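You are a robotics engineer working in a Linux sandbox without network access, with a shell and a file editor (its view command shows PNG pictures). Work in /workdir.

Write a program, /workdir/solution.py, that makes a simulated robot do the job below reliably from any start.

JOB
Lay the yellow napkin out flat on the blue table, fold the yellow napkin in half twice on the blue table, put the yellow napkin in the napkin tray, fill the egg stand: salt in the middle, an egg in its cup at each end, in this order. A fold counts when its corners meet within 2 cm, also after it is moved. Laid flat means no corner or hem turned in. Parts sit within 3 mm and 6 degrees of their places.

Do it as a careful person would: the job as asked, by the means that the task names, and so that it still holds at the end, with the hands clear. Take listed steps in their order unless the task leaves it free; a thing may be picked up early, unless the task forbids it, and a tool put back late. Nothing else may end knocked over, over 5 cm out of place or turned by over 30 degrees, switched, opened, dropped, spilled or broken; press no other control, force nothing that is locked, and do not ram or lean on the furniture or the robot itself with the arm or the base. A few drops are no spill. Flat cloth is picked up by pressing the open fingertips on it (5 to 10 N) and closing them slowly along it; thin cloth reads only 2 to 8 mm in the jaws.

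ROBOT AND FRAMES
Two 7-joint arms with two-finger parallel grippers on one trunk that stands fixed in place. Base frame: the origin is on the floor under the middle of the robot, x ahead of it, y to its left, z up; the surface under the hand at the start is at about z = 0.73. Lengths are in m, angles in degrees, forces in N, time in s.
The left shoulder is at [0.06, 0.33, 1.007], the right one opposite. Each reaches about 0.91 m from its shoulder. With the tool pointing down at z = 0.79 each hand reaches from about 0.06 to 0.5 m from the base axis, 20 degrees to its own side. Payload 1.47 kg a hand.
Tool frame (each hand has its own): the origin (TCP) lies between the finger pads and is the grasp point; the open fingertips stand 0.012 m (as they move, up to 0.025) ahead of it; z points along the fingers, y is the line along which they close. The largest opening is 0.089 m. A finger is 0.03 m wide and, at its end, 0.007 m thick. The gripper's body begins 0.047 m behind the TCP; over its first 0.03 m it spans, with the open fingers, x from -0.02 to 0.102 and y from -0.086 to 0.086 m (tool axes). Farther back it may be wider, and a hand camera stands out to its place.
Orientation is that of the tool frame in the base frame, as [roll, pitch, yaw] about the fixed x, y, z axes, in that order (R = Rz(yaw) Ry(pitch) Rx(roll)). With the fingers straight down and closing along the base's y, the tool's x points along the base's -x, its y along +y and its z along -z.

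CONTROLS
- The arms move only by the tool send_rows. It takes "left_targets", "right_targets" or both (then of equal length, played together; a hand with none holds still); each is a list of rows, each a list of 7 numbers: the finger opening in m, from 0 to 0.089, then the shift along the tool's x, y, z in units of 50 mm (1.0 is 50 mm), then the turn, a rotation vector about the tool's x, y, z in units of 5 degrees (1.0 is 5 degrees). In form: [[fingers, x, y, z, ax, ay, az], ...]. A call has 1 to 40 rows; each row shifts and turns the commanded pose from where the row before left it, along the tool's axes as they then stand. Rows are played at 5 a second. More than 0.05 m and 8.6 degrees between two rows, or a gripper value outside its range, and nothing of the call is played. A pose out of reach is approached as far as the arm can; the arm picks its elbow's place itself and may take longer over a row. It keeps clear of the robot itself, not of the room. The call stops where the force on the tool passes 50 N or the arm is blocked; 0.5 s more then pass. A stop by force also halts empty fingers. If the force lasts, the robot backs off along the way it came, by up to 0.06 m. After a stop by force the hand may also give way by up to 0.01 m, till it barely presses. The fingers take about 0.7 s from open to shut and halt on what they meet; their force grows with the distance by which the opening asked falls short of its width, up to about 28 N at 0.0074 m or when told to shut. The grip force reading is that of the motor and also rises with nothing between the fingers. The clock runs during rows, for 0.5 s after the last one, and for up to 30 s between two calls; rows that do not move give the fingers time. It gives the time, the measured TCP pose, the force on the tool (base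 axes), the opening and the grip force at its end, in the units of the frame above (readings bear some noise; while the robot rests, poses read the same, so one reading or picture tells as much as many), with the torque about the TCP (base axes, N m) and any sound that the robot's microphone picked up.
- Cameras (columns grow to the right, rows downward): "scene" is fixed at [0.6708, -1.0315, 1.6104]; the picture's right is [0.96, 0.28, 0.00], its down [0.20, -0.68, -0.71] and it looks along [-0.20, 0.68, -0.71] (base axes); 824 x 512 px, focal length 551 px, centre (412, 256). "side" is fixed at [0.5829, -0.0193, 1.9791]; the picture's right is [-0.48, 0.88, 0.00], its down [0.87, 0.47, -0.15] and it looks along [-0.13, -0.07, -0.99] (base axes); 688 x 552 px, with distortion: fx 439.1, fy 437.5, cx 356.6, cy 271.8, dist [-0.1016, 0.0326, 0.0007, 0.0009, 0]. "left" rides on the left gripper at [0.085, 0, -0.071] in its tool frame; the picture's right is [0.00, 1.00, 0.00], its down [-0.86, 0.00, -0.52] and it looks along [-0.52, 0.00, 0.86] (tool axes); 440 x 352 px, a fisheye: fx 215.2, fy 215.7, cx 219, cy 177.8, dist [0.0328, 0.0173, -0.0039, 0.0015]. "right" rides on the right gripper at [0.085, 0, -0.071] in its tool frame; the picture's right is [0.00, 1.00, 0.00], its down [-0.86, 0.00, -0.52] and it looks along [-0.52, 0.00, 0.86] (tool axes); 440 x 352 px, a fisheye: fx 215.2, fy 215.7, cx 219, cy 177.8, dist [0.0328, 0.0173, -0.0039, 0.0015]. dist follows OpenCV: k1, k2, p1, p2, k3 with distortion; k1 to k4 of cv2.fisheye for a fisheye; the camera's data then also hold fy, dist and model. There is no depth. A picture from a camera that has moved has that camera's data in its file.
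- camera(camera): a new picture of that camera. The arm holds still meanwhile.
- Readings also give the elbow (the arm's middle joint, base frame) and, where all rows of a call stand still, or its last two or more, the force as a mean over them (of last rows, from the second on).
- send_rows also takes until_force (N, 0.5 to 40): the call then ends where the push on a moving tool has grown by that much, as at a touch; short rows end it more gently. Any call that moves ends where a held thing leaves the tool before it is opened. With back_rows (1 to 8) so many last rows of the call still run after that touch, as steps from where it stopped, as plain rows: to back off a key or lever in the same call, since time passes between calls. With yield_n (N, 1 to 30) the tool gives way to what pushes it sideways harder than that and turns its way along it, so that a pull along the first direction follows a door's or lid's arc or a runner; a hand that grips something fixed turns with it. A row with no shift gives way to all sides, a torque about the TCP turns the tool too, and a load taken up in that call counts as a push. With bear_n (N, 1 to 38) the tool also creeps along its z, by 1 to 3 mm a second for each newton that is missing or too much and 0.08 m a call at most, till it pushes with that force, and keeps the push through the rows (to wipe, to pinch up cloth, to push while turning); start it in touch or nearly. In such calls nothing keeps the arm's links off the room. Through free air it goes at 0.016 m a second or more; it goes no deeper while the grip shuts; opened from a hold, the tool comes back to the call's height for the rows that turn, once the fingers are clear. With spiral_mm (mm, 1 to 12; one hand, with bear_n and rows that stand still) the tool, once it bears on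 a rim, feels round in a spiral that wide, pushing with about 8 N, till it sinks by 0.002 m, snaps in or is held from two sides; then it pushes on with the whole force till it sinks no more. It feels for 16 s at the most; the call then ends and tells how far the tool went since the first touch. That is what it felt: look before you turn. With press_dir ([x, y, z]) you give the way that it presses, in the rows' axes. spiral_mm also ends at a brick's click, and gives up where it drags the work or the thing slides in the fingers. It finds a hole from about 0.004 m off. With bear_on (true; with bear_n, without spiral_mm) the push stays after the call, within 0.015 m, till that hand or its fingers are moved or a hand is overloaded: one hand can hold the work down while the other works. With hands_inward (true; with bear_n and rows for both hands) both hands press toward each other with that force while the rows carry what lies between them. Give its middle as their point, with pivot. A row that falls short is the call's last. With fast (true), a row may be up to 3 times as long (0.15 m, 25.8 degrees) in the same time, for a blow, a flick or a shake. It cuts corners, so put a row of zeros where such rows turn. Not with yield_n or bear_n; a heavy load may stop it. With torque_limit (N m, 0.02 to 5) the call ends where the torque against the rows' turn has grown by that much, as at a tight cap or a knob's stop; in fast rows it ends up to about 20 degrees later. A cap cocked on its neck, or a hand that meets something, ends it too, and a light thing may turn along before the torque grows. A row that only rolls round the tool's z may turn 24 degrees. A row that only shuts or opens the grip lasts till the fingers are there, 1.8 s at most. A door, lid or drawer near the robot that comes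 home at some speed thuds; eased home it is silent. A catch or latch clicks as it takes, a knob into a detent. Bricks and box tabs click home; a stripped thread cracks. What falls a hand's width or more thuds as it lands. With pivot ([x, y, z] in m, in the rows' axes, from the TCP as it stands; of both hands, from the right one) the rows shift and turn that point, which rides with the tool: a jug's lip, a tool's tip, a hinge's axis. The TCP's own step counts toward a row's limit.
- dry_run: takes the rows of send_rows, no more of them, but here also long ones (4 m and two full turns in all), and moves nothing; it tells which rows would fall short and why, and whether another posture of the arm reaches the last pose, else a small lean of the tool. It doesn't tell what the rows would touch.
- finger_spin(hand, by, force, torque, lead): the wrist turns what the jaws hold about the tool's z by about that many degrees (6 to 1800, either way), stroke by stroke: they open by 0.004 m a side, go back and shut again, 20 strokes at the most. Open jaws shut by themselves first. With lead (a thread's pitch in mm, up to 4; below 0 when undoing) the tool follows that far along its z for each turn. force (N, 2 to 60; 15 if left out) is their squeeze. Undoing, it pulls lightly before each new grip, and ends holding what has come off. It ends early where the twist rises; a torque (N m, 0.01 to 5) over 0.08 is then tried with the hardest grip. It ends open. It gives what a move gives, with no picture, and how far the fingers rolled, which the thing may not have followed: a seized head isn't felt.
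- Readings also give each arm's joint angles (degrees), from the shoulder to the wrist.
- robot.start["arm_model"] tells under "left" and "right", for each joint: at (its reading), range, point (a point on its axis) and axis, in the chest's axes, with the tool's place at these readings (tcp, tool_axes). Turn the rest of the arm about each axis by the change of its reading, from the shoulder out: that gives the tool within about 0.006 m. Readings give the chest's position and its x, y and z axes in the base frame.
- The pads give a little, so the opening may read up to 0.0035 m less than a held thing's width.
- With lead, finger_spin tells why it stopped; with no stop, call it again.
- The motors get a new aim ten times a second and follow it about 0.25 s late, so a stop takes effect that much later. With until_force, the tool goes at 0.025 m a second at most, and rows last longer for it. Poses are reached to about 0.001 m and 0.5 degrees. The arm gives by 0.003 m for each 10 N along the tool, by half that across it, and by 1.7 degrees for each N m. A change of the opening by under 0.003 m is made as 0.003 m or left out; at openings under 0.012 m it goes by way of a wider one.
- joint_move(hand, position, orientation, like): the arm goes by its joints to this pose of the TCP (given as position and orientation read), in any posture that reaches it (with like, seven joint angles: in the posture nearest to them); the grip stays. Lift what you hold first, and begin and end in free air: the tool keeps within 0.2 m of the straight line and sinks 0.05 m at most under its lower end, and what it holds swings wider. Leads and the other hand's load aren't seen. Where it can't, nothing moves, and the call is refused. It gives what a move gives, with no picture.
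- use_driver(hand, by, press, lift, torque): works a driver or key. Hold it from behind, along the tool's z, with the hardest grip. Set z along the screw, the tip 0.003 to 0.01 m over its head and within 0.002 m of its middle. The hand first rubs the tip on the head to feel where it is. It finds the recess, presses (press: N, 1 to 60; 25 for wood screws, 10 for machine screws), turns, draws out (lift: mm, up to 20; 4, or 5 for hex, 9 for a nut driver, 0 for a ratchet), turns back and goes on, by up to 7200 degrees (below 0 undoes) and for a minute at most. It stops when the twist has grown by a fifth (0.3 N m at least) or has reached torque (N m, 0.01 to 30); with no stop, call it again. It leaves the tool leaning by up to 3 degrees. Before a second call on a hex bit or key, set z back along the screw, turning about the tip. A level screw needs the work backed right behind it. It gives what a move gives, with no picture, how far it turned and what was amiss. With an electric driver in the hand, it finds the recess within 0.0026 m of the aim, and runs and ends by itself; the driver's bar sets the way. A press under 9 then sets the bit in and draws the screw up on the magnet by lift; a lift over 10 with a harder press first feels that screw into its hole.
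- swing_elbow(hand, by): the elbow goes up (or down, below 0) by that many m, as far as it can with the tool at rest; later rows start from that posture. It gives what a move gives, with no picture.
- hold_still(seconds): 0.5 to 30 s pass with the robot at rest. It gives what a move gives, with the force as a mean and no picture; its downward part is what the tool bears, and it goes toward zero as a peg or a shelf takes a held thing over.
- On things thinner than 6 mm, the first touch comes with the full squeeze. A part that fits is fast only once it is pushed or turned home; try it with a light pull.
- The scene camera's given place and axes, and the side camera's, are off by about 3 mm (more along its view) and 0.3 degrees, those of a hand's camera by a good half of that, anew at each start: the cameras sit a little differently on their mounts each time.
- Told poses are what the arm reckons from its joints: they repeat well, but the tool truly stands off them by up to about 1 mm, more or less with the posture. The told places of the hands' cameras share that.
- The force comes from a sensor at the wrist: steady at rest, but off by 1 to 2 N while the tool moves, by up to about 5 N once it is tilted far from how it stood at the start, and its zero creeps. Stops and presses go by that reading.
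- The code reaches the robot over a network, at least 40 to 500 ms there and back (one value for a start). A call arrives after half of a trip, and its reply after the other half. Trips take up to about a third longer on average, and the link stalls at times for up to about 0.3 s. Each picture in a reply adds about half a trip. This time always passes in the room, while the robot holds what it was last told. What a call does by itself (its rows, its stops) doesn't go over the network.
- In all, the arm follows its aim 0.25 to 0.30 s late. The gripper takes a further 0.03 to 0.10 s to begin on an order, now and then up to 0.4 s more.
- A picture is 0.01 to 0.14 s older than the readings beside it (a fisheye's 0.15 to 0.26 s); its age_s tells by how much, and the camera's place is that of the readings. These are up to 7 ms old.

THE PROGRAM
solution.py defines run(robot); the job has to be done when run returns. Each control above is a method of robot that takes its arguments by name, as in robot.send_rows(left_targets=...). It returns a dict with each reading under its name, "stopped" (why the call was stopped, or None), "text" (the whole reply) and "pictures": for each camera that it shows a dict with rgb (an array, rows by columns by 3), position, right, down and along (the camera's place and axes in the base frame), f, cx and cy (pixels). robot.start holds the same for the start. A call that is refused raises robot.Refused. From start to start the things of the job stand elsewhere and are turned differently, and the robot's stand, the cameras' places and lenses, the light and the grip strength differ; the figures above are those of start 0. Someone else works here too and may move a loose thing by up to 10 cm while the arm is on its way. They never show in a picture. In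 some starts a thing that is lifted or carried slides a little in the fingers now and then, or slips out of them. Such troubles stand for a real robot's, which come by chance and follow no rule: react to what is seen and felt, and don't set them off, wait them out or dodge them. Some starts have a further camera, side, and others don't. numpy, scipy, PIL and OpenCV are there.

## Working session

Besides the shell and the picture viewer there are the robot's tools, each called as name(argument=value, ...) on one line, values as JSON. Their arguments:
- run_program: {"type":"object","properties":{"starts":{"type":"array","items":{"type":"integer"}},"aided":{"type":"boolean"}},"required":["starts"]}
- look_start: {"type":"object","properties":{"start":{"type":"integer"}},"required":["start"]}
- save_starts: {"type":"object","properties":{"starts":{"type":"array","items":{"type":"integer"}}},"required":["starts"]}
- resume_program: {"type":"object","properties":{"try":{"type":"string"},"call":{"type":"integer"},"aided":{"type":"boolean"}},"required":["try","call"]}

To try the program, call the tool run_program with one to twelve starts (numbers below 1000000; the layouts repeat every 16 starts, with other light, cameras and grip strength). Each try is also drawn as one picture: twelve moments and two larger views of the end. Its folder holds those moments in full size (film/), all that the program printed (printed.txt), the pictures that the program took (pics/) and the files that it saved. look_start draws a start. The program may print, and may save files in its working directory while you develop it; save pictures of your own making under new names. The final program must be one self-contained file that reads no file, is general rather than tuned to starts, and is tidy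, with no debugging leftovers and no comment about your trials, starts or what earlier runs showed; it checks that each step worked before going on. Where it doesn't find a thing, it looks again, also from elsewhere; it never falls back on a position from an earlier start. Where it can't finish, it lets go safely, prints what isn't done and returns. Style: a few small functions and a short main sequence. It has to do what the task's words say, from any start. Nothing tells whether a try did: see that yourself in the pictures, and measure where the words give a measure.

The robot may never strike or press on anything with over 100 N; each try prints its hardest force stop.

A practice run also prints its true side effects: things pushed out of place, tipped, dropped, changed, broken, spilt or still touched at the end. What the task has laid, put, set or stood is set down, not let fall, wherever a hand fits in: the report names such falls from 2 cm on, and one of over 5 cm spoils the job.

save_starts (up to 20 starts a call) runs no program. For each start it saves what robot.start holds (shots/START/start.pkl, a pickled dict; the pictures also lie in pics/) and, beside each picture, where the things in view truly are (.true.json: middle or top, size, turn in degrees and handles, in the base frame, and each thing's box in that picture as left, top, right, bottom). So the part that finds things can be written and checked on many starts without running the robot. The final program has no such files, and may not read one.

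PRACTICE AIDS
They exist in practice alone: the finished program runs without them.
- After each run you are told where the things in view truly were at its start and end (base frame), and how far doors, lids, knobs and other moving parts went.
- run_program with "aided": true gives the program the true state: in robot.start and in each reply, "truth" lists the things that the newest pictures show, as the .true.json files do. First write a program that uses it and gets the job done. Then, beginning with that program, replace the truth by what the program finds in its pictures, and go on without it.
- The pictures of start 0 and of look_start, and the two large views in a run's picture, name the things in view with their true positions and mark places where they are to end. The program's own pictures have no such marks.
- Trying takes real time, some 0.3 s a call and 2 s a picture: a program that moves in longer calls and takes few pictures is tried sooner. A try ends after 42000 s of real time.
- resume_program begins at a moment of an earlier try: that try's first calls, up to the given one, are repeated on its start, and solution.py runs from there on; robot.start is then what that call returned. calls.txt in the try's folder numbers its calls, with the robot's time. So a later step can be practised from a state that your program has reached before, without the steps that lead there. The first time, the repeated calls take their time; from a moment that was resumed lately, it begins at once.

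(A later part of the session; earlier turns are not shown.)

```bash
cd /workdir && cat src/h_fold.py
```

```text
# ---------------------------------------------------------------- sliding and folding

QUARTER = (CLOTH / 2 + 0.005,) * 2
OVERHANG = 0.029                        # of the napkin's end beyond the table's edge, to be taken by its faces
SAG = 0.008                             # slack that keeps the hands from pulling against each other
DEPTHS = np.array([0.036, 0.021])       # of the left and right fingertips under that end


def swept(corners, goal, spin, bow=np.zeros(2)):
    """The places that these points pass as their middle goes to the goal, bowing aside, and they turn about it."""
    middle = corners.mean(0)
    return np.array([middle + share * (goal - middle) + np.sin(np.pi * share) * bow + (corners - middle) @ turn(UP, share * spin)[:2, :2].T
                     for share in np.linspace(0, 1, 7)])


def room_along(table, stages):
    return table.room(np.concatenate([resample(stage, 60) for stage in stages])).min()


def push(arms, table, spots, yaws, opening, floor=0.0):
    """Presses on the napkin and takes it along, each hand through its spots and yaws; False if the arms cannot."""
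    def pose(stage, height):
        return {h: tips_at(xy[stage], height, reaching(h, at(xy[stage], TABLE + TIPS + height), yaws[h][stage]), opening) for h, xy in spots.items()}
    path = [pose(stage, floor) for stage in range(7)]
    if not all(is_clear(table, leg) for leg in path) or not arms.can(pose(0, 0.12), *path[::2]):
        return False
    if arms.travel(pose(0, 0.12)) or not bear_down(arms, path[0], 4):
        return False
    sunk = {h: UP * (arms.position(h)[2] - path[0][h][0][2]) for h in spots}
    arms.move(*({h: (p + sunk[h], axes) for h, (p, axes, _) in leg.items()} for leg in path[1:]), step=0.015, bear_n=4)
    arms.move({'step': 0.015, **{h: (arms.position(h) + UP * 0.03,) for h in spots}}, {h: (arms.position(h) + UP * 0.11,) for h in spots})
    truth(arms, 'slid')
    return True


def slide(arms, table, outline, way, centre, spins):
    """Brings the napkin to this centre with both hands and turns it by one of the spins; gives that spin."""
    corners = outline.facing(-way)
    shift = (centre - corners.mean(0)) @ way
    for spin in spins:
        goal = centre + (max(0, table.front + 0.02 - swept(corners, centre, spin)[-1, :, 0].min()), 0)
        routes = [swept(corners, goal, spin, bow) for bow in sorted(np.mgrid[-0.09:0.04:0.03, -0.04:0.05:0.02].reshape(2, -1).T, key=np.linalg.norm)]
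        stages = max(routes, key=lambda route: min(0.012, room_along(table, route), route[..., 0].min() - table.front))
        depths = (0.6, 0.4) if spin < -30 else (0.7 if shift > 0 else 0.2,) * 2
        spots = {h: np.array([(1 - depth) * side, (1 - depth) * (1 - side), depth * (1 - side), depth * side]) @ stages
                 for h, depth, side in zip(HANDS, depths, (0.88, 0.12))}
        log('SLIDE', spin, goal - corners.mean(0))
        if push(arms, table, spots, {h: 180 * SIDE[h] + spin * np.linspace(-0.5, 0.5, 7) for h in HANDS}, 0.012):
            return spin
    raise Failed('there is no room to slide the napkin')


def choose_lane(table, patch, width, yaws):
    """The point on the table's front edge and the yaw from which a strip of this width has the most room."""
    def merit(lane):
        y, yaw = lane
        strip = box((table.front, y) + 0.12 * heading(yaw), (0.24, width), yaw)
        return min(0.025, table.room(resample(strip, 80)).min()) - 0.05 * abs(y - patch.centre[1]) - 0.0003 * abs(yaw)
    y, yaw = max(itertools.product(patch.centre[1] + np.linspace(-0.05, 0.05, 21), yaws), key=merit)
    return np.array([table.front, y]), yaw


class Hem(Bar):
    """Two pinches, with the cameras outward, near the ends of one hem."""
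    hang, trail = CLOTH - HEM_BITE, 0.234

    def __init__(self, grips, inset):
        super().__init__(grips)
        self.insets = np.array([inset, inset])

    def landing(self, lower, yaw):
        """Poses that let the held corners down on these two and leave them."""
        return self.laying(lower.mean(0) + 0.019 * heading(yaw), yaw, -heading(yaw), ((0.02, 0.017),), LOOSEN, 0.013)


class Clamps:
    """Both hands, pointing down and inward from the sides, with the napkin's overhanging end between their pads."""
    hands, yaw, hang, trail, insets = HANDS, 0.0, 0.32, 0.214, DEPTHS + 0.005

    def __init__(self, front, sides, pitches):
        tips = sides - DEPTHS * (1, -1)
        self.front, self.pitches = front, dict(zip(HANDS, pitches))
        self.middle, self.span = np.array([front - 0.02, tips.mean()]), tips[0] - tips[1] - 0.02

    def hand_pose(self, hand, middle, height, yaw, opening, out):
        """A hand with the tip of its lower pad so high and so far out; it leans back when it is high in front of the table."""
        lean = 40 * ramp(self.front - middle[0], -0.04, 0.03) * ramp(height, 0.05, 0.15)
        pitch = self.pitches[hand] - 10 * (hand == 'left' and out < 0.06) * ramp(height, -0.012, 0.006)
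        axes = turn(UP, yaw) @ turn((0, 1, 0), lean) @ turn((SIDE[hand], 0, 0), pitch - 90) @ down(180)
        tip = at(middle + SIDE[hand] * (self.span / 2 + out) * heading(yaw + 90), TABLE + height)
        return tip - (TIPS - 0.014 * (opening / OPEN) ** 3) * axes[:, 2] + SIDE[hand] * opening / 2 * axes[:, 1], axes, opening

    def pose(self, middle, height, yaw, opening=0.0, out=0.0):
        return {h: self.hand_pose(h, middle, height, yaw, opening, out) for h in HANDS}

    def taking(self):
        """Poses that bring the lower fingers down beside the end, one after the other in under it, and shut the upper ones on it."""
        above, beside, rising = (0.02, 0.09, 0.06, 0.05), (-0.005, 0.02, 0.055, 0.05), (-0.005, -0.008, 0.01, 0.045)
        stages = {'left': (above, beside, (-0.005, -0.044, 0.06, 0.08), (-0.005, -0.044, 0.018, 0.085), rising, rising),
                  'right': (above, beside, (-0.005, -0.026, 0.04, 0.056), (-0.005, -0.026, 0.04, 0.056), (-0.005, -0.026, 0.015, 0.056), rising)}
        legs = [[self.hand_pose(h, self.middle + (ahead, 0), height, 0, opening, out) for ahead, height, out, opening in stages[h]] for h in HANDS]
        return [dict(zip(HANDS, leg)) for leg in zip(*legs)] + [self.pose(self.middle, 0.007, 0, opening) for opening in (0.035, 0)]

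    def landing(self, lower, yaw):
        """Poses that let the held corners down on these two, going by the open side, and leave them."""
        end = lower[0] - (self.span / 2 + 0.034) * heading(yaw + 90) + 0.006 * heading(yaw)
        stages = (0.04, 0.03, 0, 0), (0.015, 0.018, 0, 0), (0, 0.016, 0, 0), (0, 0.016, 0.02, 0), (0, 0.018, 0.02, 0.03), (0, 0.035, 0.02, 0.052), (0, 0.12, 0.02, 0.052)
        return [self.pose(end + ahead * heading(yaw), height, yaw, opening, out) for ahead, height, opening, out in stages]


def doubling(bar, edge, yaw, out):
    """Where the free end comes to lie, and the poses that hang it so far out over the table's edge, drag it there and turn back."""
    way, skew = heading(yaw), bar.span / 2 * abs(np.sin(np.radians(yaw)))
    end, start = edge + (0.03 + skew) * way, edge - (out + skew) * way
    forth = [(start, bar.hang + 0.01), (start, 0.18 if out > 0 else bar.hang), (end + 0.02 * way, 0.15 if out > 0 else bar.hang - 0.04)]
    back = [(end + ahead * way, height) for ahead, height in ((bar.trail, 0.13), (0.165, 0.125), (0.12, 0.1), (0.08, 0.068))]
    return end, [bar.pose(xy, height, yaw) for xy, height in forth + back]


def lower_corners(bar, end, yaw):
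    return end + np.outer((bar.span / 2 + bar.insets) * (1, -1), heading(yaw + 90))


def near_corners(arms, table, expected, way):
    """Both near corners, each seen by the hand beside it; one that is not seen is placed by the other."""
    seen = [near_corner(arms, table, h, xy, way) for h, xy in zip(HANDS, expected)]
    log('corners', *seen, 'expected', np.array(expected))
    shifts = [xy - place for xy, place in zip(seen, expected) if xy is not None]
    return expected + np.array(shifts) if shifts else None


def double(arms, table, bar, over, edge, yaw, out):
    """Hangs the napkin from the bar, lays its lower half down and the upper half back on it, corner on corner."""
    start = doubling(bar, edge, yaw, out)[1][0]
    arms.move(*lifting(bar, over, edge, yaw, bar.hang)[:-1], start, step=0.04)
    truth(arms, 'hung')
    log('hung', *(arms.state[h + '_force'] for h in HANDS))
    if isinstance(bar, Hem):
        stretch(arms, bar, np.mean([p + TIPS * axes[:, 2] for p, axes, _ in start.values()], 0)[:2], bar.hang + 0.01, yaw, bar.span + 0.025)
    end, legs = doubling(bar, edge, yaw, out)
    arms.move(*legs, {'rows': 2}, step=0.035)
    lower = near_corners(arms, table, lower_corners(bar, end, yaw), heading(yaw))
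    for h in HANDS:
        shot(arms, h, 'look' + h)
    truth(arms, 'look')
    lower = lower_corners(bar, end, yaw) if lower is None else lower
    lay(arms, bar.landing(lower, np.clip(bearing(lower[0] - lower[1]) - 90, yaw - 8, yaw + 8)))
    truth(arms, 'released')


def hem_between(table, corners, inset):
    """The pinches for the hem between these two corners, the left one first; None if the hands have no room there."""
    along = unit(corners[1] - corners[0])
    sites = [Site(0, xy + SIDE[h] * inset * along, normal(along), 1.0, 1.0) for h, xy in zip(HANDS, corners)]
    grips = [grip for h, site in zip(HANDS, sites) for _, grip in grips_at(table, h, site, HEM_BITE) if abs(grip.yaw) > 200]
    return Hem(grips, inset) if len(grips) == 2 else None


def plan_first_fold(arms, table, outline, corners, edge, yaw):
    """The pinches and the distance in front of the table with which the arms can fold from this hem; None if they cannot."""
    for inset, out in itertools.product((0.018, 0.025), (0.04, 0.02, -0.02)):
        bar = hem_between(table, corners, inset)
        if bar:
            end, legs = doubling(bar, edge, yaw, out)
            if bar.can(arms, table, lifting(bar, outline.middle, edge, yaw, bar.hang) + legs + bar.landing(lower_corners(bar, end, yaw), yaw)):
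                return bar, out


def fold_first(arms, table, patch, outline):
    """Folds the flat napkin in half, with its crease on the far side, or else slides it to where the hands get at its near hem."""
    corners, lane = outline.facing(-patch.away), choose_lane(table, patch, CLOTH, range(-12, 13, 4))
    plan = plan_first_fold(arms, table, outline, corners, *lane)
    if not plan or not approach(arms, patch, plan[0]):
        skew = wrapped(bearing(corners[0] + corners[3] - corners[1] - corners[2]) - 90 - patch.yaw)
        slide(arms, table, outline, patch.away, patch.point(0.01, 0), [-skew, 0])
        return
    bar, out = plan
    seen = near_corners(arms, table, corners[:2], heading(bar.yaw))
    if seen is not None and np.abs(seen - corners[:2]).max() < 0.03:
        bar = hem_between(table, seen, bar.insets[0]) or bar
        mark(outline, bar)
        log('FOLD out', out, 'lane', *lane, 'span', bar.span)
        truth(arms, 'before')
        if not pinch(arms, bar):
            double(arms, table, bar, outline.middle, *lane, out)


def front_edge(view, rough):
    """The x of the table's front edge, from a view whose camera stood behind it; the blue's blur reaches a little beyond it."""
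    near = np.abs(view.xy[:, 0, 0] - rough) < 0.02
    blue = np.exp(view.light - view.yellow)[near]
    bare = (np.abs(view.red + view.yellow)[near][-6:].max(0) < 0.16) & (blue[-6:].min(0) > 0.6)
    if near.sum() < 35 or bare.sum() < 100:
        return rough
    return view.xy[near, 0, 0][ndimage.gaussian_filter1d(np.diff(blue[:, bare].mean(1)), 1.5).argmax()] + 0.0035


def straightened(outline):
    """The corners of the half-folded napkin, the near left one first, as they would be if its near end did not droop."""
    corners = outline.facing(-heading(0))
    return np.r_[corners[:1:-1] - (CLOTH + 0.004) * unit(corners[2:].sum(0) - corners[:2].sum(0)), corners[2:]]


def overhang(arms, table, patch, corners):
    """Slides the half-folded napkin square to the table's front edge, till its near end hangs over."""
    edge, _ = choose_lane(table, patch, CLOTH - 0.03, [0])
    spin = 90 - bearing(corners[0] + corners[3] - corners[1] - corners[2])
    turned = swept(corners, corners.mean(0), spin)[-1]
    stages = swept(corners, corners.mean(0) + edge - (OVERHANG + turned[0, 0], turned[:2, 1].mean()), spin)
    log('OVERHANG', spin, edge, stages[0])
    for depth in (0.28, 0.45):
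        spots = {h: np.array([(1 - depth) * side, (1 - depth) * (1 - side), depth * (1 - side), depth * side]) @ stages for h, side in zip(HANDS, (0.88, 0.12))}
        if push(arms, table, spots, {h: 270 * SIDE[h] + spin * np.linspace(-0.5, 0.5, 7) for h in HANDS}, 0.012):
            return
    raise Failed("there is no room to slide the napkin over the table's edge")


def plan_second_fold(arms, table, sides):
    """The flattest clamps, and the distance in front of the table, with which the arms can fold between these sides."""
    for pitches, out in itertools.product(((48, 55), (55, 55), (55, 62), (62, 66)), (0.045, 0.03)):
        bar = Clamps(table.front, sides, pitches)
        end, legs = doubling(bar, bar.middle + (0.02, 0), 0, out)
        legs = bar.taking() + legs + bar.landing(lower_corners(bar, end, 0), 0)[2::3]
        if all(is_clear(table, {h: leg[h]}) for leg in legs for h in HANDS) and arms.can(*legs):
            return bar, out
    raise Failed("there is no room to take the napkin at the table's edge")


def fold_second(arms, table, patch, outline):
    """Folds the half-folded napkin, whose crease is on the right, again, or else slides it to where its end can be taken."""
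    corners = straightened(outline)
    log('over', table.front - corners[:2, 0])
    if (np.abs(table.front - OVERHANG - corners[:2, 0]) > (0.007, 0.012)).any():
        return overhang(arms, table, patch, corners)
    across = outline.rim[np.abs(outline.rim[:, 0] - table.front - 0.015) < 0.01, 1]
    bar, out = plan_second_fold(arms, table, np.array([across.max() - 0.002, across.min() + 0.002]))
    log('FOLD out', out, bar.pitches, bar.middle, 'span', bar.span)
    above, beside, below, under, *rising, raised, shut = bar.taking()
    truth(arms, 'before')
    stopped = arms.travel(above) or not is_unmoved(arms, 'left', outline, corners[0] + (0.06, 0))
    stopped = stopped or arms.move(beside) or arms.move(below, under, step=0.006, until_force=15)
    log('under', *(arms.state[h + '_force'] for h in HANDS))
    stopped = stopped or arms.move(*rising, raised, {**shut, 'rows': 6}, {'rows': 1}, step=0.008)
    truth(arms, 'shut')
    log('shut', *(arms.state[h + '_force'] for h in HANDS))
    if stopped or len(holding(arms, HANDS)) < 2:
        arms.move(*[raised] * (not stopped), beside, above, step=0.02)
    else:
        bar.span -= SAG
        arms.move(bar.pose(bar.middle + (0.008, 0), 0.045, 0), step=0.015)
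        log('lift', *(arms.state[h + '_force'] for h in HANDS))
        peek(arms, HANDS, 'lift')
        double(arms, table, bar, bar.middle + (0.08, 0), bar.middle + (0.02, 0), 0, out)


def fold_in_half(arms, table, patch, outline, fold, folds):
    """Works at a fold till the napkin's outline is no longer that of so many folds; gives its outline then."""
    for attempt in range(5):
        table.front = front_edge(outline.view, table.front)
        fold(arms, table, patch, outline)
        outline = view_napkin(arms, table, patch.centre)
        if outline.misfit(folds) > 0.03:
            break
    return outline


def fold_twice(arms, table, patch, outline):
    """Folds the flat napkin toward the robot, turns its crease to the right and folds it again; gives its outline then."""
    outline = fold_in_half(arms, table, patch, outline, fold_first, 0)
    log('HALF', outline.misfit(1), outline.sides(), outline.blunt())
    if outline.misfit(1) > 0.015:
        return outline
    slide(arms, table, outline, patch.away, patch.centre, (-85, -75, -60))
    return fold_in_half(arms, table, patch, view_napkin(arms, table, patch.centre), fold_second, 1)


def shake_out(arms, table, patch, outline):
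    """Opens a badly folded napkin by lifting its top layer alone, which a light pinch inside the near left corner takes."""
    for attempt in range(3):
        corner = outline.nearest(outline.middle + (-0.3, 0.3))
        inside = corner + 0.04 * unit(outline.middle - corner)
        sites = [Site(0, inside - 0.015 * way, way, 0.0, 0.0) for way in CIRCLE[::15]]
        choices = [(-cost, Bar([grip], patch.yaw), False) for site in sites for cost, grip in grips_at(table, 'left', site, 0.026)]
        spread(arms, table, patch, outline, *choose_bar(arms, table, patch, outline, choices, False), force=4)
        outline = view_napkin(arms, table, patch.centre)
        log('UNFOLD', outline.misfit(1), outline.misfit(2))
        if min(outline.misfit(1), outline.misfit(2)) > 0.035:
            break
    return outline


def fold_napkin(arms, table, patch):
    """Lays the napkin flat and folds it twice, anew if the folds are not true; gives its outline."""
    outline = view_napkin(arms, table, patch.centre)
    for slack in SLACKS:
        outline = lay_flat(arms, table, patch, outline)
        log('FLAT')
        outline = fold_twice(arms, table, patch, outline)
        log('QUARTER', outline.misfit(2), outline.sides(), outline.blunt())
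        inspect(arms, outline)
        slack = SLACKS[-1] if arms.state['time'] > 0 else slack  # debug
        if outline.misfit(2) < slack:
            return outline
        if min(outline.misfit(1), outline.misfit(2)) < 0.035 and slack < SLACKS[-1]:
            outline = shake_out(arms, table, patch, outline)
        if slack == SLACKS[-1]: break  # debug
    raise Failed('the napkin is not folded neatly')


SLACKS = (0.0115, 0.03)


# ---------------------------------------------------------------- stowing

TRAY_FLOOR = 0.233
TOW_BITE = 0.04
TRAIL = 0.135           # from the towing fingers to the part of the napkin that drags


def nudge(arms, table, outline, yaw, goal, spin, floor=0.0):
    """Slides and turns the folded napkin, whose closed corner points along this yaw, with the right hand alone."""
    middle = outline.quadrangle().mean(0)
    spots = swept(middle + np.outer((-0.015, 0.015), heading(yaw)), goal, spin)[:, 0]
    yaws = (yaw + spin / 2 + 90) % 180 - 270 + spin * np.linspace(-0.5, 0.5, 7)
    log('NUDGE', goal - middle, spin)
    return push(arms, table, {'right': spots}, {'right': yaws}, 0.055, floor)


def closed_corner(outline, yaw):
    """The folded napkin's corner that points about along this yaw, and the yaw of its diagonal."""
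    corners = outline.quadrangle()
    corner = corners[np.argmax(corners @ heading(yaw))]
    return corner, yaw + wrapped(bearing(corner - corners.mean(0)) - yaw)


def entries(tray):
    """The yaws at which the napkin may be towed into the tray, each with its cost."""
    return [(wrapped(tray.yaw + 45 + 90 * k) + askew, abs(askew) * 2) for k in range(4) for askew in range(-18, 19, 6)]


def line_up(arms, table, outline, yaw):
    """Slides the folded napkin to where a nearly straight tow leads into the tray; gives its yaw there."""
    tray, middle, choices = table.one('tray'), outline.quadrangle().mean(0), []
    for (entry, cost), bend, distance in itertools.product(entries(tray), range(-40, 41, 10), (0.3, 0.33, 0.36)):
        goal, spin = tray.xy - distance * heading(entry + bend * 0.6), wrapped(entry + bend - yaw)
        cost += abs(bend) + 0.1 * abs(spin) + 50 * np.linalg.norm(goal - middle) + 500 * max(0, goal[0] - 0.62)
        choices.append((cost, goal, spin))

    def has_room(choice):
        _, goal, spin = choice
        stages = swept(box(middle, QUARTER, yaw + 45), goal, spin)
        return stages[-1, :, 0].min() > table.front + 0.01 and table.room(goal + 0.12 * heading(yaw + spin)) > 0.025 and room_along(table, stages[1:]) > 0.005
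    for cost, goal, spin in itertools.islice(filter(has_room, sorted(choices, key=lambda choice: choice[0])), 8):
        log('LINE', cost, goal)
        if nudge(arms, table, outline, yaw, goal, spin):
            return yaw + spin
    return yaw


def towing(start, yaw, end, entry):
    """The fingers' places and the napkin's yaws as it is towed on a smooth curve from the start to the end."""
    t, a, b = np.linspace(0, 1, 21)[:, None], start - TRAIL * heading(yaw), end - TRAIL * heading(entry)
    third = np.linalg.norm(b - a) / 3
    trail = (1 - t) ** 3 * a + 3 * t * (1 - t) * ((1 - t) * (a + third * heading(yaw)) + t * (b - third * heading(entry))) + t ** 3 * b
    yaws = yaw + wrapped(bearing(np.gradient(trail, axis=0, edge_order=2).T) - yaw)
    return trail + TRAIL * heading(yaws).T, yaws


def tow(arms, table, patch, outline, yaw):
    """Raises the folded napkin by the corner from which all its layers hang and tows it over the tray's rim; gives its yaw then."""
    (corner, yaw), tray = closed_corner(outline, yaw), table.one('tray')
    site, choices = Site(0, outline.nearest(corner), -heading(yaw), 1.0, 1.0), []
    for entry, cost in entries(tray):
        path, yaws = towing(site.xy + TOW_BITE * site.inward, yaw, tray.xy + (0.126 - TOW_BITE) * heading(entry), entry)
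        choices += [(cost + np.abs(np.diff(yaws)).sum(), path, yaws, Bar([grip], yaw)) for _, grip in grips_at(table, 'right', site, TOW_BITE)]
    for cost, path, yaws, bar in sorted(choices, key=lambda choice: choice[0])[:16]:
        gone = np.r_[0, np.cumsum(np.linalg.norm(np.diff(path, axis=0), axis=1))]
        heights = np.minimum(0.09, np.minimum(0.03 + 1.5 * gone, 0.013 + 0.9 * (gone[-1] - gone)))
        legs = [bar.pose(*stage) for stage in zip(path[1:-1], heights[1:], yaws[1:])] + bar.laying(path[-1], yaws[-1], heading(yaws[-1]), (), LOOSEN, 0.008)
        if all(map(bar.can_turn, yaws, path)) and bar.can(arms, table, legs[:-5:2] + legs[-5:]):
            mark(outline, bar)
            log('STOW', 'tray', tray.xy, tray.yaw, 'cost', cost, 'yaws', yaws[0], yaws[-1], 'final', wrapped(yaws[-1] - tray.yaw) % 90)
            if not (approach(arms, patch, bar) and is_unmoved(arms, 'right', outline, bar.middle)) or pinch(arms, bar):
                return yaw
            truth(arms, 'lifted')
            arms.move(*legs[:-6], step=0.025)
            lay(arms, legs[-6:])
            truth(arms, 'stowed')
            return yaws[-1]
    raise Failed('there is no room to tow the napkin into the tray')


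def find_tray(arms, table, outline):
    """The tray: looked for anew while it is bare, and fitted by its rim in the napkin's view once the napkin covers it."""
    tray = table.one('tray')
    if tray.gap(outline.rim).min() > 0:
        table.survey(arms, {'right': ['tray']})
    else:
        vars(tray).update(vars(refine(outline.view, likeness(outline.view, 'tray') * table.on_top(outline.view.xy), tray)[1]))
    return table.one('tray')


def square_up(arms, table, outline, yaw, over):
    """Slides the folded napkin's open corner into the tray's corner and so far beyond, where the rim evens its layers."""
    tray, middle = table.one('tray'), outline.quadrangle().mean(0)
    spin = 45 - (yaw - tray.yaw) % 90
    sides = heading(yaw + np.array([-45, 45]))
    rim = (outline.rim - middle) @ sides
    reach = -rim[(rim < -0.045).all(1)].min(0)
    log('SQUARE', over, spin, reach, TRAY_FLOOR / 2 + (middle - tray.xy) @ heading(yaw + spin + np.array([-45, 45])) - reach)
    return nudge(arms, table, outline, yaw, tray.xy - heading(yaw + spin + np.array([-45, 45])) @ (TRAY_FLOOR / 2 + over - reach), spin, 0.006)


def stow(arms, table, patch, outline):
    """Puts the folded napkin in the tray and sees that it lies within the rim."""
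    yaw, lined_up = -45, False
    for attempt in range(7):
        tray, yaw = find_tray(arms, table, outline), closed_corner(outline, yaw)[1]
        out = tray.gap(outline.rim).max()
        log('IN TRAY', out, 'yaw', yaw, (yaw - tray.yaw) % 90, outline.middle - tray.xy)
        if out < (-0.009 if attempt < 4 else 0):
            in_tray(arms, yaw)
            for over in (-0.004, 0.008, 0.008):
                square_up(arms, table, outline, yaw, over)
                outline = view_napkin(arms, table, tray.xy, TABLE + 0.01)
                tray, yaw = find_tray(arms, table, outline), closed_corner(outline, yaw)[1]
                in_tray(arms, yaw, tray)
            return
        if out < 0.05:
            nudge(arms, table, outline, yaw, tray.xy, 45 - (yaw - tray.yaw) % 90, 0.006)
        elif lined_up or tray.gap(outline.rim).min() < 0:
            yaw = tow(arms, table, patch, outline, yaw)
        else:
            yaw, lined_up = line_up(arms, table, outline, yaw), True
        outline = view_napkin(arms, table, arms.position('right')[:2], TABLE + 0.01)
    raise Failed('the napkin is not in the tray')
```

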